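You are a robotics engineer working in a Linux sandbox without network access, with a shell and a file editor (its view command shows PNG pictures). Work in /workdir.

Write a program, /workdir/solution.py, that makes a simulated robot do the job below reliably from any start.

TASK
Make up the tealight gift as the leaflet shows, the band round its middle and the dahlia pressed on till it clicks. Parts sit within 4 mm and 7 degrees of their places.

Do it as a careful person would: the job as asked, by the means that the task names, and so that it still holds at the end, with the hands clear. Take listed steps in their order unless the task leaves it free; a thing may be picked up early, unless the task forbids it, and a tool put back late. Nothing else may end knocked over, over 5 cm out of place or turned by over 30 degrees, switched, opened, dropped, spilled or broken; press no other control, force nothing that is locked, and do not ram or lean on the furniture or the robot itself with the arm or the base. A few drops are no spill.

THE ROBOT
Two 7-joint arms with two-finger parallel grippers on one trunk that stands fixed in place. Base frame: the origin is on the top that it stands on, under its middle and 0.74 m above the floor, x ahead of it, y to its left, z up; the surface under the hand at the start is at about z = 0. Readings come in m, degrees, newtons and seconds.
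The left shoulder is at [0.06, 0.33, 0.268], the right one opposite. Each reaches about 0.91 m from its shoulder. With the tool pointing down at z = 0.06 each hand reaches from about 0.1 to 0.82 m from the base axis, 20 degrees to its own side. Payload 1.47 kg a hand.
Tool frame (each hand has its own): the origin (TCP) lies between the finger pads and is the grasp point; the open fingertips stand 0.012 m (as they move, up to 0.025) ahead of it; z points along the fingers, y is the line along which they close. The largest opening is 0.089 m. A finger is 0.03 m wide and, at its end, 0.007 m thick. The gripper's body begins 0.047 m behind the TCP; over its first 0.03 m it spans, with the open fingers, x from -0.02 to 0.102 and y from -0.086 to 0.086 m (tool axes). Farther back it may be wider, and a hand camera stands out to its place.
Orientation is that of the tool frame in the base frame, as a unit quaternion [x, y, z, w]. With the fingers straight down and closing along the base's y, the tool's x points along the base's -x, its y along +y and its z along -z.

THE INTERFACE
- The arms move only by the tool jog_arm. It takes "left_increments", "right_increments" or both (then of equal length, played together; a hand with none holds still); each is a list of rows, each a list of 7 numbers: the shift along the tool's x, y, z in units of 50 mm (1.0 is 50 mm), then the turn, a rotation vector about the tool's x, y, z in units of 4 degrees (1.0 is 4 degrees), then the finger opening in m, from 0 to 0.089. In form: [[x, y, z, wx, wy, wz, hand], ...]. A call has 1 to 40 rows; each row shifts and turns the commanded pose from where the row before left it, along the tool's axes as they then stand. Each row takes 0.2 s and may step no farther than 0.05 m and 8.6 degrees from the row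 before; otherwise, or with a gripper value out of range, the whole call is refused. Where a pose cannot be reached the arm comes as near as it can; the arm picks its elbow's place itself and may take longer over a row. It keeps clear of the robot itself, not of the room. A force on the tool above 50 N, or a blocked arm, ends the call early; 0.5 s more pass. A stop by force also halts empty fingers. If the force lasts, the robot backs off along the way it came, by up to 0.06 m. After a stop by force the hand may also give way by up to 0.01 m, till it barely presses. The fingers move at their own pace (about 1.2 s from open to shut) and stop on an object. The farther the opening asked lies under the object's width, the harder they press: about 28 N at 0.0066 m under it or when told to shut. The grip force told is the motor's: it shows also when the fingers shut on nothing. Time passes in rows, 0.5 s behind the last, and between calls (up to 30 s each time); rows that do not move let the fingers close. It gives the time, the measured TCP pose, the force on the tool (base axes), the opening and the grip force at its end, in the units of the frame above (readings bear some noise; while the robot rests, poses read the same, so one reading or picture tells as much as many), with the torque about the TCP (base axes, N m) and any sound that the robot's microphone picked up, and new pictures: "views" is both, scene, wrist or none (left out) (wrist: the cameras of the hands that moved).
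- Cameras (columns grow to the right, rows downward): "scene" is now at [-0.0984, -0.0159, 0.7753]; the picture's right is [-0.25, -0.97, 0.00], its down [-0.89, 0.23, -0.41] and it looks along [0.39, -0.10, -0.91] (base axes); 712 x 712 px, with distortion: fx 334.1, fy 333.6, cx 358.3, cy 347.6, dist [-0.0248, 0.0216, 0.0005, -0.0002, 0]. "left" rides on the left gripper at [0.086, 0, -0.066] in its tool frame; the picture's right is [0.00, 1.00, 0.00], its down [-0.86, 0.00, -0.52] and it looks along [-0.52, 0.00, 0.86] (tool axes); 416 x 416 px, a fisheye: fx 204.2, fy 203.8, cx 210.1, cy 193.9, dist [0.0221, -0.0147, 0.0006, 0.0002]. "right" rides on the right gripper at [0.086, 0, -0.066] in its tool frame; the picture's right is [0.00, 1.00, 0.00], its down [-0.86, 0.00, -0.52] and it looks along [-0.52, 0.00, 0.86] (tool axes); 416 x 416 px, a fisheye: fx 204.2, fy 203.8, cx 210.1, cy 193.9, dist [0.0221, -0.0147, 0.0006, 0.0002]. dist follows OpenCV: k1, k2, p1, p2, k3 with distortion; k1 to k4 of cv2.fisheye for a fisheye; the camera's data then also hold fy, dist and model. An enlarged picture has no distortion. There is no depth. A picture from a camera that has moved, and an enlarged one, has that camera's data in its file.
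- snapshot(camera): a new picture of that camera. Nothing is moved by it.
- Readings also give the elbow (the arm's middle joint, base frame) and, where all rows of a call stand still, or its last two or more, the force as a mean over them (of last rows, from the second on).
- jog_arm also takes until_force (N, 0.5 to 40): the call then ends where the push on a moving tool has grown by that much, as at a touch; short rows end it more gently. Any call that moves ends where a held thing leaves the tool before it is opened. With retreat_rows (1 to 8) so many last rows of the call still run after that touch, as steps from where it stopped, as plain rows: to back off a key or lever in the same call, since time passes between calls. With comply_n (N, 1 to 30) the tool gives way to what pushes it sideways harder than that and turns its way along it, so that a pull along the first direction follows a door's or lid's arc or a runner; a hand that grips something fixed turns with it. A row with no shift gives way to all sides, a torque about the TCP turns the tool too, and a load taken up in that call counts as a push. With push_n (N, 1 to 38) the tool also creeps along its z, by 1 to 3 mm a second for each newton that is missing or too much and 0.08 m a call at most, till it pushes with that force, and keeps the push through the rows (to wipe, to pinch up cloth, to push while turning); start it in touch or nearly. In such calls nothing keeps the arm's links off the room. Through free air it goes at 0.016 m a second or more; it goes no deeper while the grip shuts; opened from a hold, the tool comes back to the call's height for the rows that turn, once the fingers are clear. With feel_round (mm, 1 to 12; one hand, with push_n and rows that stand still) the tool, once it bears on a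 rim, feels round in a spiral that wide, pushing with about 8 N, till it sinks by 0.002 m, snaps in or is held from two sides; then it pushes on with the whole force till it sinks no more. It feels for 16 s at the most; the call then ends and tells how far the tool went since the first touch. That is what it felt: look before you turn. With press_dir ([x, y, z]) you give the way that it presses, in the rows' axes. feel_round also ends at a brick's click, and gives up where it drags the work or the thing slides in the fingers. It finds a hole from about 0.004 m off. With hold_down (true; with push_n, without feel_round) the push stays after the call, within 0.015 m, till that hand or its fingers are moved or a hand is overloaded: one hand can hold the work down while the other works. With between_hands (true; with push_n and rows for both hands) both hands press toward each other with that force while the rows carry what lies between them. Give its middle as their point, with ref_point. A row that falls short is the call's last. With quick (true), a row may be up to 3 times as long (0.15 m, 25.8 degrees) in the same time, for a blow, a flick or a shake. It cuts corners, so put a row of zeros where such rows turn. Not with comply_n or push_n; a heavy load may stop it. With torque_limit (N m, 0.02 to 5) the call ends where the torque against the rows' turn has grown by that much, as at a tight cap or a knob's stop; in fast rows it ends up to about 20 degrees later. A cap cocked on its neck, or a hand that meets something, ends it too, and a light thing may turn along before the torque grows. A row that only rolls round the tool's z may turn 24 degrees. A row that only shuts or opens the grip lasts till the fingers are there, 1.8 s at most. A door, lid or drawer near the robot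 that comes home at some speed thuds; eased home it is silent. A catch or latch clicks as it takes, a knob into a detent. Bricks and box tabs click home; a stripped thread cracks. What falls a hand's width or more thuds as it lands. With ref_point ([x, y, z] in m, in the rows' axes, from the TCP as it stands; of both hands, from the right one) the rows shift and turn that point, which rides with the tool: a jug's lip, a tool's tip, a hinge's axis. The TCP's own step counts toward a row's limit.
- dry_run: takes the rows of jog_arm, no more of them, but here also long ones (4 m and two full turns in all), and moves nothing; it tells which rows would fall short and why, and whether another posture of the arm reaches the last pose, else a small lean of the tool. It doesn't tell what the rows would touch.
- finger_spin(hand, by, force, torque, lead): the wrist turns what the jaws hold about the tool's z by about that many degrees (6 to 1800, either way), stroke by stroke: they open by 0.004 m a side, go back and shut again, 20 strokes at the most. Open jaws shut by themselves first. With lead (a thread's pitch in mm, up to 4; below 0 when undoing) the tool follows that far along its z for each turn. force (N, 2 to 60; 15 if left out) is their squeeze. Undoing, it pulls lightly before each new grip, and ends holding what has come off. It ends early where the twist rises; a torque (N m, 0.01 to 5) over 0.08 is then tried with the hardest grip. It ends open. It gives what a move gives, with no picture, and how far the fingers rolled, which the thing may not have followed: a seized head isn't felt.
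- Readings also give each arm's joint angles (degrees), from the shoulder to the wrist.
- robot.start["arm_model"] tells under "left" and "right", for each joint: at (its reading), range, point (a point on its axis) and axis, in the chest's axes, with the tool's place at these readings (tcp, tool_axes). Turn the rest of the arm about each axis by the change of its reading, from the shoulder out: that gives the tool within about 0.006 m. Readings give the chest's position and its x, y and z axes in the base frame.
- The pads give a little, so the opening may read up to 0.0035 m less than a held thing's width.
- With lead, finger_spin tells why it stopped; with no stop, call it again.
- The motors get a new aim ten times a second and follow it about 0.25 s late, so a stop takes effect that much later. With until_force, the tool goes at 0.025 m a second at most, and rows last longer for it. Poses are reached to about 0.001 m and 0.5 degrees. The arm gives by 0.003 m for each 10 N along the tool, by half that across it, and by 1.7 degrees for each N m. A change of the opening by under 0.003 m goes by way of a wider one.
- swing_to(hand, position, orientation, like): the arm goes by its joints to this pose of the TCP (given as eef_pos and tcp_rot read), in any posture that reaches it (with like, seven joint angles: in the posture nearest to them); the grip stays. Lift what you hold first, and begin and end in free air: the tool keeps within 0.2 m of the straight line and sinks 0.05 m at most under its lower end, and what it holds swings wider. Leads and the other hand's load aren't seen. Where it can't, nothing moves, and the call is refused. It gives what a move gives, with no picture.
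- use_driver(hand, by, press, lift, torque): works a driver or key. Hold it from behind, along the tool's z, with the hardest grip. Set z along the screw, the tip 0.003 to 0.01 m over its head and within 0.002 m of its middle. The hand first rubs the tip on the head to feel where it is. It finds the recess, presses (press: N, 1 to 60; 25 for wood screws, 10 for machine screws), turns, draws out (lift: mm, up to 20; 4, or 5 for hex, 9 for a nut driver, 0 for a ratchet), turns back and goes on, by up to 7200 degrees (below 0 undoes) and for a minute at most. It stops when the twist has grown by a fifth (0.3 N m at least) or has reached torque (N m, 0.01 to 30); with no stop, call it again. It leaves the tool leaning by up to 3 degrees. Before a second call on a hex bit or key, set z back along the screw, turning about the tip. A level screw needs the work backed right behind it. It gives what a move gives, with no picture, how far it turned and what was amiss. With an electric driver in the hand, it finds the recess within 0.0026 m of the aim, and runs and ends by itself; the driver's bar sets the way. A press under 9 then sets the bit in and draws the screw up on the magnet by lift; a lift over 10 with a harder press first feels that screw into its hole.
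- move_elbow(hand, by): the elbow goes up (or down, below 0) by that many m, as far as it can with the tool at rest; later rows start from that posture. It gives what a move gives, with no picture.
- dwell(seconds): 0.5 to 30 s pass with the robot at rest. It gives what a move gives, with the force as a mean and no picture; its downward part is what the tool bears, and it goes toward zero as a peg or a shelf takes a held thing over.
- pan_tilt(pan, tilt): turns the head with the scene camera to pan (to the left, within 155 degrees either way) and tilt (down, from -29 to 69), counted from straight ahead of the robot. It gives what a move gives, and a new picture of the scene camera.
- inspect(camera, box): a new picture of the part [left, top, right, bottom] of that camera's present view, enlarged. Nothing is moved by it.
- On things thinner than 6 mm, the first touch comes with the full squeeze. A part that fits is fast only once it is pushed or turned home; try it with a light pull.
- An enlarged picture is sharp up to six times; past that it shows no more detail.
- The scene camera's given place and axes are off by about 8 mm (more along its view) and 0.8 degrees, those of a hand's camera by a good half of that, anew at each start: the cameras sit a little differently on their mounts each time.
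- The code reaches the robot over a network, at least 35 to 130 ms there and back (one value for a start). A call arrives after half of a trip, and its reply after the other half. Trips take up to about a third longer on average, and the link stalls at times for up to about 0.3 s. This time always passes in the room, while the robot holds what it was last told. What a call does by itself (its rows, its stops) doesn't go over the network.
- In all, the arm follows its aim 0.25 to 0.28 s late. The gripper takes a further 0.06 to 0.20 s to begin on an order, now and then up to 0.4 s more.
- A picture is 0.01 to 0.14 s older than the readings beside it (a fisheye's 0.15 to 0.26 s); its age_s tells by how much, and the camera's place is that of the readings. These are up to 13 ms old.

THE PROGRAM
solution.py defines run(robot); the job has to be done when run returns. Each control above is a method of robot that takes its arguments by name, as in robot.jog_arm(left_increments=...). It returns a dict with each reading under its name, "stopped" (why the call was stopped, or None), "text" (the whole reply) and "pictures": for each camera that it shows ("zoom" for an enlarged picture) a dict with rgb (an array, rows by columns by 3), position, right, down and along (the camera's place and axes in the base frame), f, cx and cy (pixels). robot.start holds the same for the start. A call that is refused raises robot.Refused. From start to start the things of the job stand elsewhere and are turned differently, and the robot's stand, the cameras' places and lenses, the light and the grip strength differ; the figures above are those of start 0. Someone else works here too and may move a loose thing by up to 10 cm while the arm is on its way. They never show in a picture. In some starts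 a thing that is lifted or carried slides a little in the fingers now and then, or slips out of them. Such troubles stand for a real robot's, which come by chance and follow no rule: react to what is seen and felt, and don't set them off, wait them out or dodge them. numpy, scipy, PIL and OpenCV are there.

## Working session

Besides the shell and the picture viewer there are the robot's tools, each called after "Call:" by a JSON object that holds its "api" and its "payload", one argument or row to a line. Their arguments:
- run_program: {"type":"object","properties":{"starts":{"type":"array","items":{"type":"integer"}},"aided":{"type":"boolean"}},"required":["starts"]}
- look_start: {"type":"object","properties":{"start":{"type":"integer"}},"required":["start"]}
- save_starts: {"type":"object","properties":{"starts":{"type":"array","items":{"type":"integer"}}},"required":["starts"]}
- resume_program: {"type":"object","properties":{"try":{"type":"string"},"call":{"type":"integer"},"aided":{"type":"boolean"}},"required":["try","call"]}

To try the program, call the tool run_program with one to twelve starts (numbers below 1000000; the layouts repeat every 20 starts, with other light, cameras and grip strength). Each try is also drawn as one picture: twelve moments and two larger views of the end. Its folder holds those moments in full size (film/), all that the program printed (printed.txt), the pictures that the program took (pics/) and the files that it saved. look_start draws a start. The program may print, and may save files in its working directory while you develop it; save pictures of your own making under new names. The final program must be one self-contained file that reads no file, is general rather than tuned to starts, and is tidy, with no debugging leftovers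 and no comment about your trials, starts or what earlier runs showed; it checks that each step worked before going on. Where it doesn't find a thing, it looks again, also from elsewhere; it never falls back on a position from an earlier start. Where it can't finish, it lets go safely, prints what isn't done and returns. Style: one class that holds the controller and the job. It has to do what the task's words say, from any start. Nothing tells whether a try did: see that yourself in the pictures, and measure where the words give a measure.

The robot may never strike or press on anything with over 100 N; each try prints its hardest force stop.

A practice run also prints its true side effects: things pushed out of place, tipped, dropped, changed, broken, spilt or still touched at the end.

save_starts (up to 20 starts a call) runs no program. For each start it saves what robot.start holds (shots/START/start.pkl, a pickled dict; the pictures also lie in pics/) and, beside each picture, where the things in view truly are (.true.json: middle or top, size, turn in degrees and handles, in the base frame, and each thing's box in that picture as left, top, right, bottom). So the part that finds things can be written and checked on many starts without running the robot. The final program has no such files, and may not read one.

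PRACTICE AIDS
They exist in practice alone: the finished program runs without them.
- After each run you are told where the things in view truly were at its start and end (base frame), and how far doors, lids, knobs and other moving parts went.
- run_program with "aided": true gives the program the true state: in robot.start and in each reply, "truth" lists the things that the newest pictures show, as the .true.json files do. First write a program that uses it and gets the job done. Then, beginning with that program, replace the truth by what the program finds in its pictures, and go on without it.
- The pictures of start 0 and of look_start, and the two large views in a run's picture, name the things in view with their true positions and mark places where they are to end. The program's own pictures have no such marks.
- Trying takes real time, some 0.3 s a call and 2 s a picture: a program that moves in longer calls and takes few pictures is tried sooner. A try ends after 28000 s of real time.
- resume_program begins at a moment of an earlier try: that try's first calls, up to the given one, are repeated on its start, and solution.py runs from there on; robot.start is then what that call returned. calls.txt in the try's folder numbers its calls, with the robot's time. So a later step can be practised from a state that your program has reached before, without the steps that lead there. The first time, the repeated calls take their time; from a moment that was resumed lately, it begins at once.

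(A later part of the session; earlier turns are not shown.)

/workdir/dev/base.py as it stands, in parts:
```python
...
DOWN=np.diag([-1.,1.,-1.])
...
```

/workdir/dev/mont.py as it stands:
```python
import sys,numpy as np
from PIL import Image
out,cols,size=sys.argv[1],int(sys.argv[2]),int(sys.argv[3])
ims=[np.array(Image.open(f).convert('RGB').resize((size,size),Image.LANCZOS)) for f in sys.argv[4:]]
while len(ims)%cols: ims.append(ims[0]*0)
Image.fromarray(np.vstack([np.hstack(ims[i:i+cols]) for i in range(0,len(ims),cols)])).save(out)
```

Call:
{"api": "run_program", "payload": {
  "starts": [0]
}}

```text
start 0: the program ran to its end; ended at 79 s after 86 calls; force stops 0; side effects: none; picture: runs/004_start0/film.png
truly, at the start (base frame, m): slim card tray middle [0.215, -0.205, 0.018], turned -20.0 degrees; peach tealight middle [0.214, 0.212, 0.017], turned 100.0 degrees; ivory tealight middle [0.374, 0.253, 0.017], turned 179.0 degrees; ivory tealight middle [0.212, 0.042, 0.017], turned -32.0 degrees; peach tealight middle [0.456, 0.17, 0.017], turned 54.0 degrees; slim flowered lid middle [0.477, -0.251, 0.016], turned 97.0 degrees; ribbon band middle [0.342, -0.306, 0.023], turned 168.0 degrees; paper dahlia middle [0.282, -0.378, 0.016], turned 177.0 degrees; leaflet middle [0.634, -0.1, 0.133], turned -90.0 degrees; black project board middle [0.361, -0.1, 0.004], turned -90.0 degrees
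truly, at the end (base frame, m): slim card tray middle [0.215, -0.205, 0.018], turned -20.0 degrees; peach tealight middle [0.214, 0.212, 0.017], turned 100.0 degrees; ivory tealight middle [0.374, 0.253, 0.017], turned 179.0 degrees; ivory tealight middle [0.212, 0.042, 0.017], turned -32.0 degrees; peach tealight middle [0.456, 0.17, 0.017], turned 54.0 degrees; slim flowered lid middle [0.477, -0.251, 0.016], turned 97.0 degrees; ribbon band middle [0.342, -0.306, 0.023], turned 168.0 degrees; paper dahlia middle [0.282, -0.378, 0.016], turned 177.0 degrees; black project board middle [0.361, -0.1, 0.004], turned -90.0 degrees; leaflet middle [0.634, -0.1, 0.133], turned -90.0 degrees
0.1372, 0.1824] [0.0, 1.0, 0.0, 0.0] [81.3, -25.0, -46.4, 141.5, -21.1, 58.2, -130.8] [-0.1, 0.0, -0.2] None
-6z 41.3 [0.3689, -0.1369, 0.1767] [0.0, 1.0, 0.0, 0.0] [81.4, -24.4, -46.8, 142.1, -21.1, 56.9, -130.9] [0.5, 1.1, -0.7] None
-6z 42.5 [0.3681, -0.1371, 0.1701] [0.0, 1.0, 0.0, 0.0] [81.4, -23.9, -47.2, 142.9, -21.1, 55.7, -131.0] [0.4, 0.2, 0.0] None
arc 44.6 [0.1811, -0.0846, 0.1672] [0.343, 0.939, -0.001, 0.001] [77.7, -37.4, -13.7, 159.1, -9.8, 58.0, -67.8] [-0.5, 0.1, -0.7] None
arc back 47.6 [0.3664, -0.1362, 0.1678] [-0.001, 1.0, 0.0, 0.0] [82.2, -24.1, -47.8, 143.3, -21.5, 55.5, -130.5] [0.3, -0.6, 0.1] None
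right t 49.0 at [ 0.3515 -0.0989  0.2011] err [1.5 1.1 1.1] [0.   0.   0.11] F [0.8, 1.1, 0.5] gap 0.0887 0.0 j [84.8, -23.5, -42.9, 138.4, -18.1, 60.6, -126.6] None {}
right t 52.3 at [ 0.3894 -0.0002  0.1106] err [ 0.2047 -0.2     3.4677] [-0.03  0.21 -0.11] F [-0.1, 0.5, -1.0] gap 0.0887 0.1 j [23.0, 27.4, 15.4, 101.7, 12.0, 77.0, -146.8] None {}
right t 55.3 at [ 0.3755 -0.0024  0.1096] err [42.96 -2.4  -3.56] [-0.12 23.32 -0.12] F [0.1, -0.7, 0.0] gap 0.0887 0.1 j [24.7, 19.9, 15.9, 111.8, 10.3, 67.3, -144.9] None {}
right t 58.4 at [ 0.359  -0.0081  0.0857] err [ 0.5917  0.3083 -0.9155] [ 0.44  0.   -0.13] F [0.3, 0.0, -0.3] gap 0.0887 0.1 j [29.9, 7.7, 13.6, 134.2, 13.5, 39.0, -102.0] None {}
right t 62.0 at [0.3496 0.0169 0.1132] err [-0.4  -0.56  0.04] [-0.32 -0.16 -0.16] F [-0.6, -0.1, -0.3] gap 0.0887 0.0 j [38.4, 6.3, 11.9, 130.1, -2.3, 44.0, -37.9] None {}
right t 65.2 at [ 0.3354 -0.0166  0.16  ] err [ 1.8477 -0.1523 -0.3982] [0.11 0.04 0.07] F [0.7, -0.7, 0.4] gap 0.0887 0.1 j [37.5, -17.4, 12.9, 156.9, 5.9, 15.3, 0.3] None {}
right t 68.5 at [ 0.3521 -0.0003  0.0873] err [ 0.159 -0.3   -0.186] [-0.23 -0.34 -0.23] F [0.4, -0.4, -0.5] gap 0.0887 0.2 j [26.3, 7.8, 22.3, 133.8, -5.2, 39.0, 52.6] None {}
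right t 71.2 at [0.3105 0.0003 0.1069] err [-0.3047  0.3    -0.2323] [ 0.28  0.4  -0.16] F [-0.9, -0.6, -0.4] gap 0.0887 0.1 j [32.9, -4.5, 27.5, 148.4, -53.6, 30.6, 106.7] None {}
right t 74.4 at [ 0.3621 -0.0109  0.115 ] err [-0.2461  1.4461  1.84  ] [-0.19 -0.17  0.08] F [-0.3, 0.4, 0.3] gap 0.0887 0.0 j [26.9, 4.0, 19.8, 132.8, -2.2, 43.4, 93.2] None {}
right t 77.5 at [0.3497 0.     0.114 ] err [-0.3    -1.0661 -0.5943] [0.34 0.09 0.07] F [-0.7, -0.1, -0.2] gap 0.0887 0.0 j [33.4, 9.1, 18.4, 125.2, -10.8, 54.4, 148.6] None {}
{'stopped': None, 'text': 'every row is in reach', 'every row is in reach': '', 'pictures': {}}
```

```bash
cd /workdir; d=$(ls -d runs/* | tail -1); cut -c1-900 $d/printed.txt;  python dev/mont.py /tmp/m0.png 3 416 $(ls $d/pics/*zoom.png | head -5) $(ls $d/pics/*right.png | tail -1)
```

```text
start 0.0 [0.4482, -0.2573, 0.2595] [0.0, 1.0, 0.0, 0.0] [77.0, -30.7, -55.7, 126.4, -26.1, 73.8, -146.9] [-0.1, -0.4, -0.7] None
-80x -60z 1.3 [0.3698, -0.2597, 0.1981] [0.0, 1.0, 0.0, 0.001] [66.3, -42.7, -46.9, 146.9, -32.2, 68.7, -139.0] [0.3, -1.0, -0.6] None
zero 2.1 [0.3702, -0.2597, 0.1983] [0.0, 1.0, 0.0, 0.0] [66.4, -42.6, -47.0, 146.7, -32.1, 68.8, -139.1] [-0.7, 0.6, -0.2] None
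zero 2.9 [0.3702, -0.2597, 0.1982] [0.0, 1.0, 0.0, 0.0] [66.4, -42.6, -47.0, 146.7, -32.1, 68.8, -139.1] [-0.6, -0.3, -0.3] None
dwell 5.5 [0.3702, -0.2597, 0.1983] [0.0, 1.0, 0.0, 0.0] [66.4, -42.6, -47.0, 146.7, -32.1, 68.8, -139.1] [0.2, -0.2, -0.2] None
+120y 6.9 [0.3683, -0.1382, 0.1993] [-0.001, 1.0, -0.001, 0.0] [81.2, -26.9, -45.2, 139.9, -21.5, 61.6, -130.2] [-0.2, -0.1, -0.3] None
zero 7.7 [0.3683, -0.1383, 0.1992] [0.0, 1.0, 0.0, 0.0] [81.1, -27.0, -45.2, 140.0, -21.5, 61.5, -130.2] [-0.1, -1.2, -0.5] None
zero 8.5 [0.3683, -0.1383, 0.1992] [0.0, 1.0, 0.0, 0.0] [81.1, -27.0, -45.2, 140.0, -21.5, 61.5, -130.2] [0.3, 0.4, 0.0] None
+0.3y 9.3 [0.3683, -0.1383, 0.1992] [0.0, 1.0, 0.0, 0.0] [81.1, -27.0, -45.2, 140.0, -21.5, 61.5, -130.2] [-0.2, -0.1, -1.0] None
+0.3y 10.2 [0.3683, -0.1383, 0.1992] [0.0, 1.0, 0.0, 0.0] [81.1, -27.0, -45.2, 140.0, -21.5, 61.5, -130.2] [0.2, 0.6, -0.5] None
+0.3y 11.0 [0.3676, -0.1371, 0.1993] [0.0, 1.0, 0.0, 0.0] [81.2, -26.9, -45.1, 140.0, -21.4, 61.5, -130.0] [0.5, -0.4, 0.4] None
+0.3y 11.8 [0.3677, -0.1372, 0.1993] [0.0, 1.0, 0.0, 0.0] [81.2, -26.9, -45.1, 140.0, -21.4, 61.5, -130.0] [0.2, -0.2, -0.5] None
-0.3y 12.6 [0.368, -0.1362, 0.2001] [0.0, 1.0, 0.0, 0.0] [81.3, -26.8, -45.0, 139.8, -21.3, 61.6, -130.0] [0.2, -0.3, -0.9] None
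-0.3y 13.5 [0.3676, -0.1371, 0.2] [0.0, 1.0, 0.0, 0.0] [81.2, -27.0, -45.0, 139.9, -21.4, 61.6, -130.0] [0.4, -0.7, -0.5] None
-0.3y 14.3 [0.3678, -0.1371, 0.1988] [0.0, 1.0, 0.0, 0.0] [81.2, -26.9, -45.1, 140.0, -21.4, 61.4, -130.1] [0.2, 1.1, 0.4] None
-0.3y 15.1 [0.3678, -0.1371, 0.1989] [0.0, 1.0, 0.0, 0.0] [81.2, -26.9, -45.1, 140.0, -21.4, 61.4, -130.1] [0.4, -0.1, 0.8] None
-0.3x 15.9 [0.3678, -0.1371, 0.1989] [0.0, 1.0, 0.0, 0.0] [81.2, -26.9, -45.1, 140.0, -21.4, 61.4, -130.1] [0.7, -0.3, -0.2] None
-0.3x 16.8 [0.3666, -0.1368, 0.1999] [0.0, 1.0, 0.0, 0.0] [81.1, -27.1, -44.8, 140.0, -21.4, 61.7, -129.9] [0.2, 0.2, 0.9] None
-0.3x 17.6 [0.3665, -0.1368, 0.1988] [0.0, 1.0, 0.0, 0.0] [81.1, -27.0, -44.9, 140.1, -21.4, 61.4, -129.9] [0.4, -0.3, -0.6] None
-0.3x 18.4 [0.3665, -0.1368, 0.1988] [0.0, 1.0, 0.0, 0.0] [81.1, -27.0, -44.9, 140.1, -21.4, 61.4, -129.9] [-0.1, 0.8, 0.0] None
+0.3x 19.2 [0.3665, -0.1368, 0.1988] [0.0, 1.0, 0.0, 0.0] [81.1, -27.0, -44.9, 140.1, -21.4, 61.4, -129.9] [0.6, 0.3, -0.5] None
+0.3x 20.1 [0.3675, -0.1368, 0.1988] [-0.001, 1.0, 0.0, 0.0] [81.2, -26.9, -45.0, 140.0, -21.3, 61.4, -130.1] [-0.2, -0.6, 1.2] None
+0.3x 20.9 [0.3676, -0.1369, 0.1988] [0.0, 1.0, 0.0, 0.0] [81.1, -26.9, -45.0, 140.0, -21.4, 61.4, -130.1] [-0.6, 0.0, -0.2] None
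+0.3x 21.7 [0.3676, -0.1369, 0.1988] [0.0, 1.0, 0.0, 0.0] [81.1, -26.9, -45.0, 140.0, -21.4, 61.4, -130.1] [0.1, 0.4, 0.6] None
-0.3z 22.5 [0.3676, -0.1369, 0.1988] [0.0, 1.0, 0.0, 0.0] [81.1, -26.9, -45.0, 140.0, -21.4, 61.4, -130.1] [-0.4, -0.3, -0.4] None
-0.3z 23.3 [0.3676, -0.1369, 0.1988] [0.0, 1.0, 0.0, 0.0] [81.1, -26.9, -45.0, 140.0, -21.4, 61.4, -130.1] [0.4, 0.2, 0.2] None
-0.3z 24.1 [0.3675, -0.1369, 0.1988] [0.0, 1.0, 0.0, 0.0] [81.1, -26.9, -45.0, 140.0, -21.4, 61.4, -130.1] [0.3, 0.2, 0.4] None
+0.3z 25.0 [0.3675, -0.1369, 0.1988] [0.0, 1.0, 0.0, 0.0] [81.1, -26.9, -45.0, 140.0, -21.4, 61.4, -130.1] [0.0, 0.2, 0.0] None
+0.3z 25.8 [0.3675, -0.1374, 0.2001] [0.0, 1.0, 0.0, 0.0] [81.1, -27.0, -44.9, 140.0, -21.4, 61.6, -130.0] [-0.3, 0.5, 0.5] None
+0.3z 26.6 [0.3674, -0.1374, 0.2] [0.0, 1.0, 0.0, 0.0] [81.1, -27.0, -44.9, 140.0, -21.4, 61.6, -130.0] [-0.6, -0.1, -0.1] None
pitch .2 27.4 [0.3677, -0.1363, 0.1989] [0.0, 1.0, 0.0, 0.0] [81.2, -26.7, -45.0, 140.0, -21.3, 61.4, -130.1] [0.9, -0.1, 0.3] None
pitch .2 28.3 [0.3685, -0.1368, 0.2] [0.0, 1.0, 0.001, -0.004] [81.4, -26.6, -45.5, 139.5, -20.7, 61.8, -130.6] [-0.2, -0.7, 0.0] None
pitch .2 29.1 [0.368, -0.1379, 0.1999] [0.0, 1.0, 0.001, -0.004] [81.3, -26.8, -45.4, 139.6, -20.9, 61.8, -130.6] [-0.6, 0.9, 0.4] None
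pitch -.2 29.9 [0.3681, -0.1379, 0.2] [0.0, 1.0, 0.001, -0.004] [81.3, -26.8, -45.4, 139.6, -20.8, 61.8, -130.6] [-0.4, 0.2, 0.0] None
pitch -.2 30.7 [0.3681, -0.1379, 0.2] [0.0, 1.0, 0.001, -0.004] [81.3, -26.8, -45.4, 139.6, -20.8, 61.8, -130.6] [0.0, -0.6, 1.1] None
pitch -.2 31.5 [0.368, -0.1379, 0.1999] [0.0, 1.0, 0.0, 0.0] [81.0, -26.9, -45.0, 139.9, -21.4, 61.6, -130.2] [0.0, -0.2, -0.8] None
yaw .2 32.4 [0.3689, -0.1368, 0.1997] [-0.001, 1.0, 0.0, 0.0] [81.2, -26.6, -45.1, 139.7, -21.2, 61.5, -130.3] [0.7, 0.1, 0.1] None
yaw .2 33.2 [0.369, -0.1368, 0.1997] [0.004, 1.0, 0.0, 0.0] [81.1, -26.6, -45.0, 139.7, -21.1, 61.4, -129.9] [0.3, -0.5, 0.4] None
yaw .2 34.0 [0.369, -0.1368, 0.1996] [0.004, 1.0, 0.0, 0.0] [81.1, -26.5, -45.0, 139.7, -21.1, 61.4, -129.9] [-0.1, -0.1, -0.1] None
yaw -.2 34.8 [0.369, -0.1368, 0.1996] [0.004, 1.0, 0.0, 0.0] [81.1, -26.6, -45.0, 139.7, -21.1, 61.4, -129.9] [0.9, 0.1, -0.4] None
yaw -.2 35.6 [0.3681, -0.1378, 0.1996] [0.004, 1.0, 0.0, 0.0] [80.9, -26.9, -44.8, 140.0, -21.3, 61.5, -129.7] [-1.4, -0.5, -1.3] None
yaw -.2 36.5 [0.368, -0.1377, 0.1996] [-0.001, 1.0, 0.0, 0.0] [81.0, -26.9, -44.9, 140.0, -21.3, 61.5, -130.2] [0.7, 0.4, 0.0] None
-6z 37.7 [0.3674, -0.1378, 0.1927] [0.0, 1.0, 0.0, 0.0] [81.0, -26.4, -45.3, 140.8, -21.4, 60.3, -130.2] [0.2, -0.5, 0.1] None
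-6z 38.9 [0.3672, -0.1375, 0.1872] [-0.001, 1.0, 0.0, 0.0] [81.1, -25.9, -45.7, 141.4, -21.3, 59.2, -130.4] [-0.8, -0.2, -0.1] None
-6z 40.1 [0.3692, -0.1372, 0.1824] [0.0, 1.0, 0.0, 0.0] [81.3, -25.0, -46.4, 141.5, -21.1, 58.2, -130.8] [-0.1, 0.0, -0.2] None
-6z 41.3 [0.3689, -0.1369, 0.1767] [0.0, 1.0, 0.0, 0.0] [81.4, -24.4, -46.8, 142.1, -21.1, 56.9, -130.9] [0.5, 1.1, -0.7] None
-6z 42.5 [0.3681, -0.1371, 0.1701] [0.0, 1.0, 0.0, 0.0] [81.4, -23.9, -47.2, 142.9, -21.1, 55.7, -131.0] [0.4, 0.2, 0.0] None
arc 44.6 [0.1811, -0.0846, 0.1672] [0.343, 0.939, -0.001, 0.001] [77.7, -37.4, -13.7, 159.1, -9.8, 58.0, -67.8] [-0.5, 0.1, -0.7] None
arc back 47.6 [0.3664, -0.1362, 0.1678] [-0.001, 1.0, 0.0, 0.0] [82.2, -24.1, -47.8, 143.3, -21.5, 55.5, -130.5] [0.3, -0.6, 0.1] None
right t 49.0 at [ 0.3515 -0.0989  0.2011] err [1.5 1.1 1.1] [0.   0.   0.11] F [0.8, 1.1, 0.5] gap 0.0887 0.0 j [84.8, -23.5, -42.9, 138.4, -18.1, 60.6, -126.6] None {}
right t 52.3 at [ 0.3894 -0.0002  0.1106] err [ 0.2047 -0.2     3.4677] [-0.03  0.21 -0.11] F [-0.1, 0.5, -1.0] gap 0.0887 0.1 j [23.0, 27.4, 15.4, 101.7, 12.0, 77.0, -146.8] None {}
right t 55.3 at [ 0.3755 -0.0024  0.1096] err [42.96 -2.4  -3.56] [-0.12 23.32 -0.12] F [0.1, -0.7, 0.0] gap 0.0887 0.1 j [24.7, 19.9, 15.9, 111.8, 10.3, 67.3, -144.9] None {}
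right t 58.4 at [ 0.359  -0.0081  0.0857] err [ 0.5917  0.3083 -0.9155] [ 0.44  0.   -0.13] F [0.3, 0.0, -0.3] gap 0.0887 0.1 j [29.9, 7.7, 13.6, 134.2, 13.5, 39.0, -102.0] None {}
right t 62.0 at [0.3496 0.0169 0.1132] err [-0.4  -0.56  0.04] [-0.32 -0.16 -0.16] F [-0.6, -0.1, -0.3] gap 0.0887 0.0 j [38.4, 6.3, 11.9, 130.1, -2.3, 44.0, -37.9] None {}
right t 65.2 at [ 0.3354 -0.0166  0.16  ] err [ 1.8477 -0.1523 -0.3982] [0.11 0.04 0.07] F [0.7, -0.7, 0.4] gap 0.0887 0.1 j [37.5, -17.4, 12.9, 156.9, 5.9, 15.3, 0.3] None {}
right t 68.5 at [ 0.3521 -0.0003  0.0873] err [ 0.159 -0.3   -0.186] [-0.23 -0.34 -0.23] F [0.4, -0.4, -0.5] gap 0.0887 0.2 j [26.3, 7.8, 22.3, 133.8, -5.2, 39.0, 52.6] None {}
right t 71.2 at [0.3105 0.0003 0.1069] err [-0.3047  0.3    -0.2323] [ 0.28  0.4  -0.16] F [-0.9, -0.6, -0.4] gap 0.0887 0.1 j [32.9, -4.5, 27.5, 148.4, -53.6, 30.6, 106.7] None {}
right t 74.4 at [ 0.3621 -0.0109  0.115 ] err [-0.2461  1.4461  1.84  ] [-0.19 -0.17  0.08] F [-0.3, 0.4, 0.3] gap 0.0887 0.0 j [26.9, 4.0, 19.8, 132.8, -2.2, 43.4, 93.2] None {}
right t 77.5 at [0.3497 0.     0.114 ] err [-0.3    -1.0661 -0.5943] [0.34 0.09 0.07] F [-0.7, -0.1, -0.2] gap 0.0887 0.0 j [33.4, 9.1, 18.4, 125.2, -10.8, 54.4, 148.6] None {}
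{'stopped': None, 'text': 'every row is in reach', 'every row is in reach': '', 'pictures': {}}
```

View /tmp/m0.png

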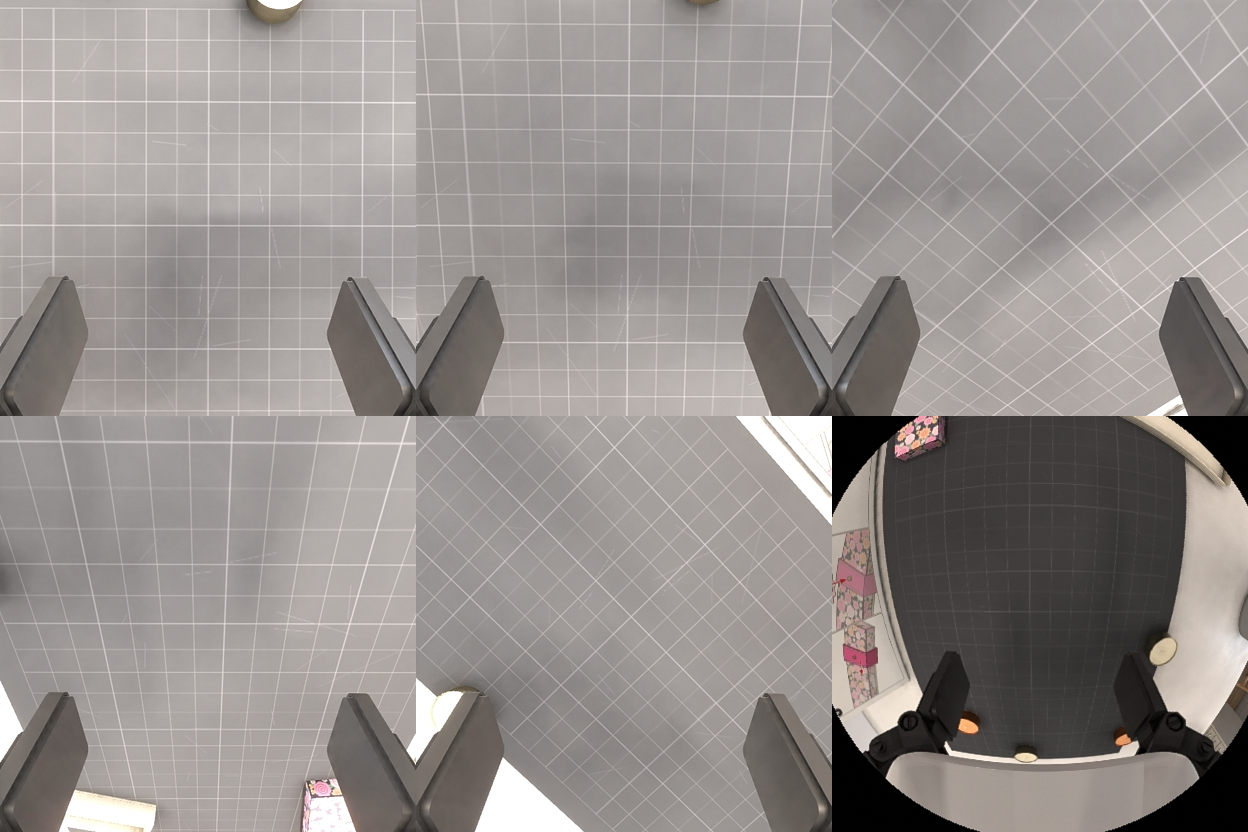

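```bash
cd /workdir; cat dev/base.py > solution.py; cat >> solution.py <<'E'
def run(robot):
    h='right'; rng=np.random.default_rng(0); out=[]
    cmd=np.array(robot.start[h+'_eef_pos'])
    def J(d,tag,n=1,**k):
        nonlocal cmd
        d=np.array(d,float)*1e-3
        r=robot.jog_arm(right_increments=[[*(DOWN.T@d/n/0.05),0,0,0,0.089]]*n,**k); cmd=cmd+d
        out.append((tag,d*1e3,(np.array(r[h+'_eef_pos'])-cmd)*1e3,r[h+'_tcp_rot'],r[h+'_joint angles'],r[h+'_elbow'],r['t'],r['stopped']))
    J([-60,150,-150],'go',8)
    for i in range(40): J([0,0,-0.25],'rampz')
    for i in range(30): J([0.25,0,0],'rampx')
    for i in range(12): J([0,0,0.01*(-1)**i],'tiny')
    for s in (2,5,15):
        for i in range(16): J([0,0,s*(-1)**i],f'z{s}')
    for i in range(12): J([0,0,5*(-1)**i],'z5n10',10)
    for i in range(12): J([0,0,5*(-1)**i],'z5force',1,until_force=20)
    for i in range(12): J([0,0,5*(-1)**i],'z5comply',2,comply_n=20)
    for i in range(12): J([0,5*(-1)**i,0],'y5',1)
    pickle.dump(out,open('log.pkl','wb'))
E
```

```text
(no output)
```

Call:
{"api": "run_program", "payload": {
  "starts": [0]
}}

```text
start 0: the program ran to its end; ended at 174 s after 179 calls; force stops 0; side effects: none; picture: runs/005_start0/film.png
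truly, at the start (base frame, m): slim card tray middle [0.215, -0.205, 0.018], turned -20.0 degrees; peach tealight middle [0.214, 0.212, 0.017], turned 100.0 degrees; ivory tealight middle [0.374, 0.253, 0.017], turned 179.0 degrees; ivory tealight middle [0.212, 0.042, 0.017], turned -32.0 degrees; peach tealight middle [0.456, 0.17, 0.017], turned 54.0 degrees; slim flowered lid middle [0.477, -0.251, 0.016], turned 97.0 degrees; ribbon band middle [0.342, -0.306, 0.023], turned 168.0 degrees; paper dahlia middle [0.282, -0.378, 0.016], turned 177.0 degrees; leaflet middle [0.634, -0.1, 0.133], turned -90.0 degrees; black project board middle [0.361, -0.1, 0.004], turned -90.0 degrees
truly, at the end (base frame, m): slim card tray middle [0.215, -0.205, 0.018], turned -20.0 degrees; peach tealight middle [0.214, 0.212, 0.017], turned 100.0 degrees; ivory tealight middle [0.374, 0.253, 0.017], turned 179.0 degrees; ivory tealight middle [0.212, 0.042, 0.017], turned -32.0 degrees; peach tealight middle [0.456, 0.17, 0.017], turned 54.0 degrees; slim flowered lid middle [0.477, -0.251, 0.016], turned 97.0 degrees; ribbon band middle [0.342, -0.306, 0.023], turned 168.0 degrees; paper dahlia middle [0.282, -0.378, 0.016], turned 177.0 degrees; black project board middle [0.361, -0.1, 0.004], turned -90.0 degrees; leaflet middle [0.634, -0.1, 0.133], turned -90.0 degrees
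```

```bash
cd /workdir; d=$(ls -d runs/* | tail -1); python - <<E
import pickle,numpy as np,matplotlib
E
python - <<E
import pickle,numpy as np,itertools
o=pickle.load(open('$d/log.pkl','rb'))
for tag,g in itertools.groupby(o,lambda x:x[0]):
    g=list(g); print(tag,'dt',round((g[-1][6]-g[0][6])/max(1,len(g)-1),2),'quat max',np.abs(np.array([x[3] for x in g])[:,[0,2,3]]).max(0))
    for k in range(3): print('  ','xyz'[k],' '.join(f'{x[2][k]:.1f}' for x in g))
E
```

```text
go dt 0.0 quat max [0.001 0.002 0.   ]
   x 0.7
   y -1.2
   z -1.3
rampz dt 0.83 quat max [0.001 0.    0.   ]
   x 0.5 0.6 -0.3 -0.2 -0.2 0.6 0.5 -0.5 -0.5 -0.2 -0.4 -0.4 -0.4 -0.4 -1.5 -0.6 -0.6 -0.3 -0.3 -0.3 -0.3 -0.3 -0.3 -1.0 -0.2 -1.3 -0.1 -0.1 -0.1 -0.1 -0.1 -0.5 -0.4 0.9 0.9 0.9 0.9 0.9 0.7 0.3
   y -1.1 -1.1 0.2 0.2 0.2 -1.3 -1.1 -0.9 -0.9 0.3 -1.0 -0.9 -0.9 -0.9 -0.6 -1.1 -1.0 -0.0 -0.0 -0.0 -0.0 -0.0 -0.0 0.1 0.2 -0.8 -0.8 0.3 0.2 0.2 0.2 -1.1 -0.9 -0.1 -0.1 -0.1 -0.1 -0.1 -1.2 -1.0
   z -0.9 -0.5 -0.5 -0.2 0.0 0.2 0.4 1.1 1.3 1.5 1.6 0.6 0.9 1.2 1.6 0.6 1.0 0.1 0.3 0.6 0.8 1.1 1.3 1.8 1.8 2.2 1.4 1.4 1.6 1.9 2.1 2.3 1.6 1.9 2.2 2.5 2.7 3.0 2.9 2.2
rampx dt 0.83 quat max [0.001 0.    0.   ]
   x 0.1 -0.2 -0.4 0.1 -0.2 -0.2 0.1 -0.6 -0.8 -0.1 -0.3 0.4 0.2 -0.1 -0.1 -0.4 0.3 -0.1 -0.3 -1.8 -0.8 -0.9 -0.3 -0.8 -0.8 -1.1 -1.3 -1.6 -1.8 -2.1
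   y -1.0 -1.0 -1.1 -1.0 -0.9 -0.8 -0.1 -0.2 -0.2 -0.6 -0.6 -1.2 -1.1 -1.1 -0.1 -0.1 -1.3 -1.2 -1.2 -1.0 -1.1 -0.1 -1.5 -1.3 -0.3 -0.4 -0.4 -0.4 -0.4 -0.4
   z 2.3 2.3 3.3 3.0 3.0 2.6 2.1 1.9 1.9 2.0 2.0 3.1 3.1 3.1 2.0 1.9 1.9 1.9 1.9 2.9 3.0 1.9 1.7 1.7 1.6 1.6 1.6 1.6 1.6 1.6
tiny dt 0.82 quat max [0. 0. 0.]
   x -2.1 -2.1 -2.1 -2.1 -2.1 -2.1 -2.1 -2.1 -2.1 -2.1 -2.1 -2.1
   y -0.5 -0.4 -0.4 -0.5 -0.4 -0.5 -0.5 -0.4 -0.5 -0.4 -0.4 -0.5
   z 1.6 1.6 1.6 1.6 1.6 1.6 1.6 1.6 1.6 1.6 1.6 1.6
z2 dt 0.84 quat max [0.001 0.    0.   ]
   x -2.0 -1.1 -0.7 -1.9 -0.7 -0.7 -1.8 -1.8 -1.4 -1.2 -1.2 -1.3 -1.4 -1.9 -0.7 -1.8
   y -0.2 -0.5 -0.6 -0.4 0.3 0.2 0.5 0.6 0.6 0.7 0.5 0.5 0.3 -0.9 -1.1 -0.7
   z 1.8 2.6 3.0 1.7 2.3 1.9 1.7 1.0 1.5 2.0 2.3 2.1 2.7 2.3 2.3 3.0
z5 dt 0.83 quat max [0.001 0.001 0.001]
   x -0.8 -2.2 -2.0 -2.2 -1.2 -1.9 -1.0 -1.3 -1.1 -1.5 -0.7 -0.8 -1.8 -2.0 -0.7 -1.1
   y -0.3 -1.2 -0.7 -0.6 -0.5 -0.4 -0.4 -0.7 -0.2 -0.3 -0.4 -0.2 -0.8 -1.9 -0.9 -0.7
   z 2.8 3.5 3.1 2.3 1.6 1.3 2.7 2.7 1.8 2.0 2.7 1.3 2.0 2.7 2.7 3.2
z15 dt 0.82 quat max [0.001 0.001 0.001]
   x -1.6 -3.1 -0.8 -0.5 -0.1 -1.5 -1.6 -0.9 -0.4 -1.2 -1.5 -1.3 -2.0 -2.2 -2.5 -2.0
   y -1.0 -2.1 -1.8 -1.5 -0.5 -0.9 -0.3 -1.0 -0.7 0.2 0.4 0.3 0.3 -0.0 -0.2 -0.0
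   z 2.4 2.5 2.0 1.8 1.7 1.7 1.9 2.3 2.4 3.3 3.7 3.1 2.9 3.5 3.3 2.6
z5n10 dt 2.64 quat max [0.001 0.    0.   ]
   x -0.9 -1.2 -1.4 -1.0 -1.4 -0.8 -1.7 -1.3 -2.4 -3.0 -1.5 -1.2
   y -1.2 -0.0 -0.3 -0.7 0.2 -1.0 -0.7 -0.1 -0.5 0.3 -0.6 -0.9
   z 2.0 2.2 2.1 2.1 0.7 2.1 2.7 1.6 2.1 1.9 1.7 1.7
z5force dt 0.83 quat max [0.001 0.001 0.001]
   x -1.3 -1.3 -1.2 -0.5 -1.1 -1.1 -0.9 -1.5 -0.2 -0.5 -0.9 -0.9
   y 0.1 -0.6 -0.3 -0.6 0.2 -0.2 0.5 -0.5 -0.2 -1.5 -0.1 -0.7
   z 2.2 2.1 2.1 2.0 2.5 2.5 2.5 1.9 2.5 1.9 1.7 2.3
z5comply dt 1.02 quat max [0.001 0.001 0.001]
   x -1.4 -1.2 -0.9 -1.2 -1.3 -1.4 -0.6 -0.9 -1.1 -1.0 -1.3 -1.3
   y -0.5 -0.4 -0.6 -0.6 -0.2 -0.5 -0.5 -0.6 -0.4 -0.8 -0.1 -0.5
   z 1.9 2.5 2.0 1.7 2.7 2.0 1.9 2.1 2.3 1.7 2.7 2.7
y5 dt 0.84 quat max [0.001 0.001 0.   ]
   x -0.9 -0.4 -1.2 -1.8 -1.7 -1.6 -0.2 -1.0 -0.8 -0.3 -1.2 -2.2
   y 0.6 -1.0 0.4 0.4 -0.2 -0.3 -0.4 0.1 -0.3 -0.6 -0.5 -0.8
   z 2.1 2.3 2.2 2.2 2.5 2.0 2.2 1.5 1.5 1.2 1.2 1.9Traceback (most recent call last):
  File "<stdin>", line 1, in <module>
ModuleNotFoundError: No module named 'matplotlib'
```

```bash
cd /workdir; cat > dev/t_grid.py <<'E'
import pickle,numpy as np,cv2
from scipy.spatial.transform import Rotation as Rot
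from PIL import Image
np.set_printoptions(precision=4,suppress=True,linewidth=160)
L=pickle.load(open('runs/004_start0/log.pkl','rb'))
for tag,h,(p,R),z,_ in L:
    A=np.column_stack([z['right'],z['down'],z['along']])
    if tag=='grid': print(tag,R.T@(z['position']-p),Rot.from_matrix(R.T@A).as_euler('zyx',degrees=True),z['f'],z['cx'],z['cy'],z['position'],z['along'])
tag,h,(p,R),z,_=L[0]
A=np.column_stack([z['right'],z['down'],z['along']])
xs=np.arange(0.23,0.47,0.00025); ys=np.arange(-0.12,0.12,0.00025)
P=np.stack([*np.meshgrid(xs,ys,indexing='ij'),np.full((len(xs),len(ys)),0.008)],-1)
c=(P-z['position'])@A; u=z['f']*c[...,0]/c[...,2]+z['cx']; v=z['f']*c[...,1]/c[...,2]+z['cy']
g=cv2.remap(z['rgb'].astype(np.float32).mean(2),u.astype(np.float32),v.astype(np.float32),cv2.INTER_CUBIC)
hp=g-cv2.GaussianBlur(g,(0,0),6)
from scipy.signal import find_peaks
for ax,co in((1,xs),(0,ys)):
    pr=np.median(hp[100:500,:] if ax==0 else hp[:,400:560],axis=ax); i,_=find_peaks(pr,height=2,distance=20); print(co[i]*1e3,pr[i].round(0),np.diff(co[i])*1e3)
E
python dev/t_grid.py
```

```text
grid [ 0.0865  0.0002 -0.0671] [ 89.9753 -31.2024  -0.0226] 311.4 208.0 207.6 [0.3504 0.     0.2115] [-0.0002 -0.0002 -1.    ]
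grid [ 0.0863 -0.0002 -0.0667] [ 89.9235 -31.2021  -0.0936] 311.4 208.0 207.6 [ 0.3228 -0.0023  0.2049] [ 0.1372 -0.0012 -0.9906]
grid [ 0.0863  0.0005 -0.0665] [ 89.8985 -31.2262  -0.0094] 311.4 208.0 207.6 [0.3074 0.0437 0.1668] [ 0.2567 -0.247  -0.9344]
grid [ 0.0866  0.0005 -0.0667] [ 89.9078 -31.0753  -0.0301] 311.4 208.0 207.6 [0.35   0.1039 0.1793] [ 0.0014 -0.521  -0.8536]
grid [ 0.0869  0.0002 -0.0664] [ 89.8546 -31.0791  -0.0601] 311.4 208.0 207.6 [0.3714 0.0194 0.2565] [-0.0757 -0.0767 -0.9941]
grid [ 0.087  -0.0002 -0.0665] [ 90.001  -31.1533   0.0066] 311.4 208.0 207.6 [ 0.4382 -0.0001  0.1544] [-0.5122 -0.0016 -0.8589]
grid [ 0.087  -0.     -0.0664] [ 89.945  -31.1549   0.0063] 311.4 208.0 207.6 [ 0.3523 -0.0001  0.2087] [-0.0116  0.0031 -0.9999]
grid [ 0.0868 -0.0004 -0.0664] [ 89.96   -31.2079  -0.0416] 311.4 208.0 207.6 [ 0.4235 -0.0715  0.1819] [-0.3635  0.3625 -0.8581]
grid [ 0.0864 -0.0006 -0.067 ] [ 89.993  -31.081   -0.0478] 311.4 208.0 207.6 [ 0.3504 -0.0739  0.1943] [-0.0026  0.3653 -0.9309]
[240.75 261.   281.   301.5  321.75 342.   361.75 382.   402.25 422.5  442.5  462.75] [19. 23. 32. 19. 20. 16. 34. 16. 20. 20. 28. 18.] [20.25 20.   20.5  20.25 20.25 19.75 20.25 20.25 20.25 20.   20.25]
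[-101.25  -81.25  -60.75  -40.5   -20.5     0.     20.25   40.25   60.25   80.75  100.75] [23.  6. 16. 25. 13. 30. 18. 21. 13.  6. 31.] [20.   20.5  20.25 20.   20.5  20.25 20.   20.   20.5  20.  ]
```

```bash
cd /workdir; cat > dev/t_grid.py <<'E'
import pickle,sys,numpy as np,cv2
from scipy.spatial.transform import Rotation as Rot
from scipy.optimize import least_squares
from scipy.ndimage import map_coordinates
np.set_printoptions(precision=3,suppress=True,linewidth=160)
L=[l for l in pickle.load(open(sys.argv[1],'rb')) if l[0]=='grid']
G=0.02
def cam(z,fix):
    A=Rot.from_matrix(np.column_stack([z['right'],z['down'],z['along']])).as_matrix()
    return z['position']+A@fix[:3],A@Rot.from_rotvec(fix[3:]).as_matrix()
def onplane(z,c,uv,zz=0.008):
    d=np.column_stack([(uv[:,0]-z['cx'])/z['f'],(uv[:,1]-z['cy'])/z['f'],np.ones(len(uv))])@c[1].T
    return c[0]+d*((zz-c[0][2])/d[:,2])[:,None]
def ridge(z):
    g=np.log(z['rgb'].astype(np.float32).mean(2)+10)
    s=cv2.GaussianBlur(g,(0,0),1.0)
    xx=cv2.Sobel(s,-1,2,0,ksize=1);yy=cv2.Sobel(s,-1,0,2,ksize=1);xy=cv2.Sobel(s,-1,1,1,ksize=3)/4
    gx=cv2.Sobel(s,-1,1,0,ksize=1)/2;gy=cv2.Sobel(s,-1,0,1,ksize=1)/2
    lam=(xx+yy)/2-np.hypot((xx-yy)/2,xy); a=0.5*np.arctan2(-2*xy,yy-xx); nx,ny=np.cos(a),np.sin(a)
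    t=-(gx*nx+gy*ny)/np.minimum(lam,-1e-6)
    m=cv2.medianBlur(z['rgb'].mean(2).astype(np.uint8),5)
    calm=cv2.dilate(m,np.ones((11,11)))<1.15*cv2.erode(m,np.ones((11,11)))+3
    ok=(lam<-0.006)&(abs(t*nx)<0.5)&(abs(t*ny)<0.5)&calm
    v,u=np.nonzero(ok)
    return np.column_stack([u+(t*nx)[ok],v+(t*ny)[ok]]),np.column_stack([-ny[ok],nx[ok]])
obs=[]
for tag,h,(p,R),z,_ in L:
    uv,t=ridge(z); c=cam(z,np.zeros(6)); P=onplane(z,c,uv); T=onplane(z,c,uv+t)-P
    ang=np.arctan2(T[:,1],T[:,0]); ax=(abs(T[:,0])>abs(T[:,1])).astype(int)
    ok=abs(np.sin(2*ang))<0.3; uv,ax,P=uv[ok],ax[ok],P[ok]
    co=P[np.arange(len(P)),ax]; ph=[np.angle(np.exp(2j*np.pi*co[ax==k]/G).sum())/2/np.pi*G for k in(0,1)]
    def res(x):
        c=cam(z,np.zeros(6)); c=(c[0]+x[:3],Rot.from_rotvec(x[3:]).as_matrix()@c[1])
        co=onplane(z,c,uv)[np.arange(len(uv)),ax]; return ((co+G/2)%G-G/2)*1e3
    x=np.array([-ph[0],-ph[1],0,0,0,0])
    for s in(3,1,0.3,0.1): x=least_squares(res,x,loss='cauchy',f_scale=s,x_scale=[1e-3]*3+[5e-3]*3).x
    r=res(x); print(len(uv),(abs(r)<0.3).mean().round(2),np.median(abs(r)).round(3),x[:3]*1e3,np.degrees(x[3:]))
    obs.append(((c[0]+x[:3],Rot.from_rotvec(x[3:]).as_matrix()@c[1]),z,(p,R)))
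for mode in('cam','tool'):
  def res(x):
    out=[]
    for (cp,cR),z,(p,R) in obs:
        if mode=='cam': c=cam(z,x[:6])
        else: c=(p+R@(np.array([0.086,0,-0.066])+x[:3]),R@np.array([[0,1,0],[-0.8558,0,-0.5173],[-0.5173,0,0.8558]]).T@Rot.from_rotvec(x[3:6]).as_matrix())
        W=Rot.from_euler('z',x[8]).as_matrix(); d=W@c[0]+[x[6],x[7],0]-cp; d[:2]=(d[:2]+G/2)%G-G/2
        out.append([*(d*1e3),*(np.degrees(Rot.from_matrix(W@c[1]@cR.T).as_rotvec())*3)])
    return np.array(out).ravel()
  x=np.zeros(9); x[6:8]=(obs[0][0][0]-obs[0][1]['position'])[:2]
  x=least_squares(res,x,x_scale=1e-3).x; print(mode,x[:3]*1e3,np.degrees(x[3:6]),x[6:8]*1e3,np.degrees(x[8])); print(res(x).reshape(-1,6)/[1,1,1,3,3,3])
E
python dev/t_grid.py runs/004_start0/log.pkl
```

```text
9187 0.96 0.059 [-2.6   -0.715 -1.902] [ 0.295 -0.2    0.248]
9190 0.95 0.069 [-2.402 -0.609 -1.933] [ 0.263 -0.23   0.309]
7080 0.97 0.069 [-2.517  0.03  -2.13 ] [-0.06  -0.312  0.346]
9200 0.94 0.079 [-1.912  0.345 -2.309] [-0.279 -0.134  0.404]
10159 0.97 0.078 [-0.927  1.236 -1.76 ] [-0.397 -0.025  0.269]
6799 0.95 0.084 [-0.536  0.587 -2.302] [-0.19   0.304  0.379]
9066 0.95 0.062 [ 0.306  0.517 -1.97 ] [-0.313  0.264  0.256]
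7848 0.95 0.081 [-0.351 -0.049 -2.285] [0.04  0.283 0.399]
8885 0.97 0.072 [-0.71  -0.959 -2.333] [0.229 0.21  0.35 ]
cam [-0.606 -1.566  1.749] [-0.251  0.307 -0.209] [-1.224 -0.4  ] 0.0471514538974294
[[-0.191 -0.002  0.154  0.012 -0.051  0.008]
 [-0.131 -0.134 -0.013  0.013 -0.021 -0.013]
 [ 0.245 -0.003 -0.066  0.032 -0.018  0.004]
 [ 0.002 -0.032 -0.001  0.027 -0.019 -0.019]
 [ 0.218  0.068 -0.148  0.019  0.     0.019]
 [-0.24  -0.025 -0.003  0.033 -0.052  0.005]
 [ 0.016 -0.018  0.205  0.009 -0.013  0.004]
 [-0.068  0.117 -0.018  0.025  0.006 -0.014]
 [ 0.15   0.03   0.132  0.022  0.001  0.003]]
tool [ 1.037 -0.635  1.695] [-0.253  0.338 -0.26 ] [-0.778 -0.247] 0.0381513079089578
[[-0.091 -0.103 -0.195  0.023 -0.002  0.037]
 [ 0.049  0.146  0.039 -0.039  0.028 -0.006]
 [ 0.112 -0.048  0.137  0.109  0.008 -0.038]
 [-0.105  0.041 -0.081 -0.051 -0.036 -0.047]
 [ 0.203  0.065 -0.072 -0.024  0.063 -0.055]
 [-0.193 -0.078  0.127  0.027 -0.052  0.057]
 [-0.009  0.069  0.146 -0.027 -0.014 -0.011]
 [-0.001  0.082  0.173  0.002 -0.048  0.002]
 [ 0.034 -0.173 -0.176  0.095 -0.034  0.054]]
```

```bash
cd /workdir; cat > dev/base2.py <<'E'
import numpy as np, cv2, pickle
from scipy.spatial.transform import Rotation as Rot
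DOWN=np.diag([-1.,1.,-1.])
CAM_P=np.array([0.0866,0,-0.0666])
CAM_R=np.array([[0,1,0],[-0.8558,0,-0.5173],[-0.5173,0,0.8558]]).T
def rz(a): return Rot.from_euler('z',a,degrees=True).as_matrix()
def ry(a): return Rot.from_euler('y',a,degrees=True).as_matrix()
def rx(a): return Rot.from_euler('x',a,degrees=True).as_matrix()
def tool(yaw,pitch=0,roll=0): return rz(yaw)@DOWN@ry(pitch)@rx(roll)
def tip(g): return np.interp(g,[0,0.025,0.04,0.055,0.07,0.0886],[0.025,0.025,0.0241,0.022,0.0188,0.0124])
def wrap(a): return (a+180)%360-180
np.set_printoptions(precision=4,suppress=True,linewidth=160)
SH={'left':np.array([0.06,0.33]),'right':np.array([0.06,-0.33])}
class B:
    def __init__(s,robot):
        s.r=robot; s.last=robot.start; s.grip={h:min(0.089,robot.start[h+'_finger_gap']+0.0004) for h in SH}; s.log=[]
        s.truth={}; s.note(robot.start); s.cmd={h:s.pose(h) for h in SH}
    def note(s,r):
        if 'left_eef_pos' in r: s.last=r
        for t in r.get('truth') or []: s.truth[t['name']]=t
        return r
    def pose(s,h): return np.array(s.last[h+'_eef_pos']),Rot.from_quat(s.last[h+'_tcp_rot']).as_matrix()
    def rows(s,h,p,R,step,turn):
        p0,R0=s.cmd[h]
        D=R@R0.T; tw=np.degrees(np.arctan2(D[1,0]-D[0,1],D[0,0]+D[1,1]))
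        az=lambda q:np.degrees(np.arctan2(*(q[:2]-SH[h])[::-1]))
        sg=1 if h=='left' else -1
        j7=s.last[h+'_joint angles'][6]+sg*(tw-(az(p)-az(p0)))
        if abs(j7)>180: tw-=sg*np.sign(j7)*360
        w=Rot.from_matrix(R0.T@rz(-tw)@R).as_rotvec()
        n=max(1,int(np.ceil(max(np.linalg.norm(p-p0)/step,(abs(tw)+np.degrees(np.linalg.norm(w)))/turn))))
        out=[];a,A=p0,R0
        for k in range(1,n+1):
            b=p0+(p-p0)*k/n; Bm=rz(tw*k/n)@R0@Rot.from_rotvec(w*k/n).as_matrix()
            out.append([float(v) for v in[*(A.T@(b-a)/0.05),*(Rot.from_matrix(A.T@Bm).as_rotvec(degrees=True)/4),s.grip[h]]]); a,A=b,Bm
        return out
    def move(s,h,p=None,R=None,g=None,step=0.035,turn=8,hold=1,v=True,**kw):
        p0,R0=s.cmd[h]
        p=p0 if p is None else np.array(p,float); R=R0 if R is None else R
        if g is not None: s.grip[h]=g
        rows=s.rows(h,p,R,step,turn)+[[0,0,0,0,0,0,s.grip[h]]]*hold
        while rows:
            r=s.note(s.r.jog_arm(**{h+'_increments':rows[:40]},**kw)); rows=rows[40:]
            if r['stopped']: break
        q,Q=s.pose(h); e=Rot.from_matrix(Q@R.T).as_rotvec(degrees=True)
        bad=np.linalg.norm(q-p)>0.004 or np.linalg.norm(e)>1
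        s.cmd[h]=(q,Q) if r['stopped'] or bad else (p+0.3*(q-p),Rot.from_rotvec(0.3*e,degrees=True).as_matrix()@R)
        extra=[l for l in r['text'].split('\n') if not l.startswith(('left_','right_','t:','chest','head')) and 'joints allow' not in l]
        if v or bad: print(h[0],r['t'],q,'e',((q-p)*1000).round(1),e.round(1),'F',r[h+'_ft_force'],'g',r[h+'_finger_gap'],r[h+'_gripper_force'],'j',np.round(r[h+'_joint angles']).astype(int),*[x[:200] for x in extra])
        return r
    def fine(s,h,p,R=None,tol=0.0004,n=8):
        for i in range(n):
            s.move(h,p,R,v=False,hold=0)
            if np.abs(s.pose(h)[0]-p).max()<tol: break
        print('fine',i,(s.pose(h)[0]-p)*1e3)
    def aim(s,h,target,dist,yaw,pitch=0):
        R=tool(yaw,pitch); c=np.array(target)-dist*(R@CAM_R)[:,2]
        return s.move(h,c-R@CAM_P,R,hold=2)
    def zoom(s,h,half=35,c=(210,194),tag=''):
        r=s.note(s.r.inspect(camera=h,box=[int(c[0]-half),int(c[1]-half),int(c[0]+half),int(c[1]+half)]))
        z=r['pictures']['zoom']; s.log.append((tag,h,s.pose(h) if h!='scene' else None,z,{k:v for k,v in s.last.items() if k not in('pictures','text')}))
        return z
    def save(s,name='log.pkl'): pickle.dump(s.log,open(name,'wb'))
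E
cat dev/base2.py > solution.py; cat >> solution.py <<'E'
def run(robot):
    b=B(robot); L,R='left','right'
    # start 14
    b.move(R,[0.33,-0.38,0.45],tool(-20))
    for yaw,pitch,d,y in((20,20,0.2,0.1),(50,0,0.2,0.1),(100,20,0.2,0.12),(160,0,0.18,0.1)):
        b.aim(L,[0.39,y,0.008],d,yaw,pitch); b.zoom(L,110,tag='grid')
    b.aim(L,[0.58,0.09,0.1],0.3,-90+360,-40); b.zoom(L,110,tag='leaf')
    b.move(L,[0.33,0.38,0.45],tool(180))
    for yaw,pitch,d,y in((-20,20,0.2,-0.1),(-50,0,0.2,0),(-100,20,0.2,-0.25),(-160,0,0.18,-0.1)):
        b.aim(R,[0.37,y,0.008],d,yaw,pitch); b.zoom(R,110,tag='grid')
    lid=[0.438,-0.123,0.02]; dah=[0.311,-0.352,0.016]
    b.aim(R,lid,0.2,-4,0); b.zoom(R,90,tag='lid')
    b.aim(R,lid,0.2,-94,0); b.zoom(R,90,tag='lid')
    b.move(R,[0.35,-0.2,0.15],tool(-90))
    b.aim(R,dah,0.2,-90,-38); b.zoom(R,25,tag='dah')
    b.aim(R,dah,0.17,-90,15); b.zoom(R,30,tag='dah')
    # grip the dahlia by its rim
    b.move(R,[0.311,-0.352,0.08],tool(-90),g=0.06)
    b.move(R,[0.311,-0.352,0.0105+tip(0.04)],step=0.01,until_force=4)
    b.move(R,g=0.0,hold=6)
    b.move(R,[0.311,-0.352,0.12]); b.zoom(R,45,(210,270),tag='dahheld')
    b.move(R,[0.38,-0.08,0.2],tool(-90,-75))
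    b.move(L,[0.38,0.2,0.3],tool(270))
    tgt=b.pose(R)[0]+b.pose(R)[1][:,2]*0.02
    b.aim(L,tgt,0.25,270,-45); b.zoom(L,25,tag='dahunder')
    b.move(R,[0.38,-0.08,0.2],tool(-90,0)); b.zoom(L,110,(210,230),tag='grip')
    b.move(R,[0.38,-0.08,0.2],tool(0,0)); b.zoom(L,110,(210,230),tag='grip')
    b.move(R,[0.311,-0.352,0.12],tool(-90));b.move(R,[0.311,-0.352,0.03],step=0.01,until_force=3);b.move(R,g=0.06,hold=4)
    b.move(R,[0.311,-0.352,0.12])
    # the lid
    b.move(R,[0.438,-0.123,0.12],tool(-94),g=0.07)
    b.move(R,[0.438,-0.123,0.012+tip(0.05)],step=0.01,until_force=4);b.move(R,g=0.0,hold=6)
    b.move(R,[0.438,-0.123,0.12]); b.zoom(R,135,tag='lidheld')
    b.move(R,[0.38,-0.08,0.2],tool(-90,-75)); b.zoom(L,90,tag='lidunder'); b.zoom(L,25,(210,130),tag='lidunder')
    b.move(R,[0.438,-0.123,0.12],tool(-94));b.move(R,[0.438,-0.123,0.03],step=0.01,until_force=3);b.move(R,g=0.07,hold=4)
    b.move(R,[0.438,-0.123,0.12])
    b.save()
E
```

```text
(no output)
```

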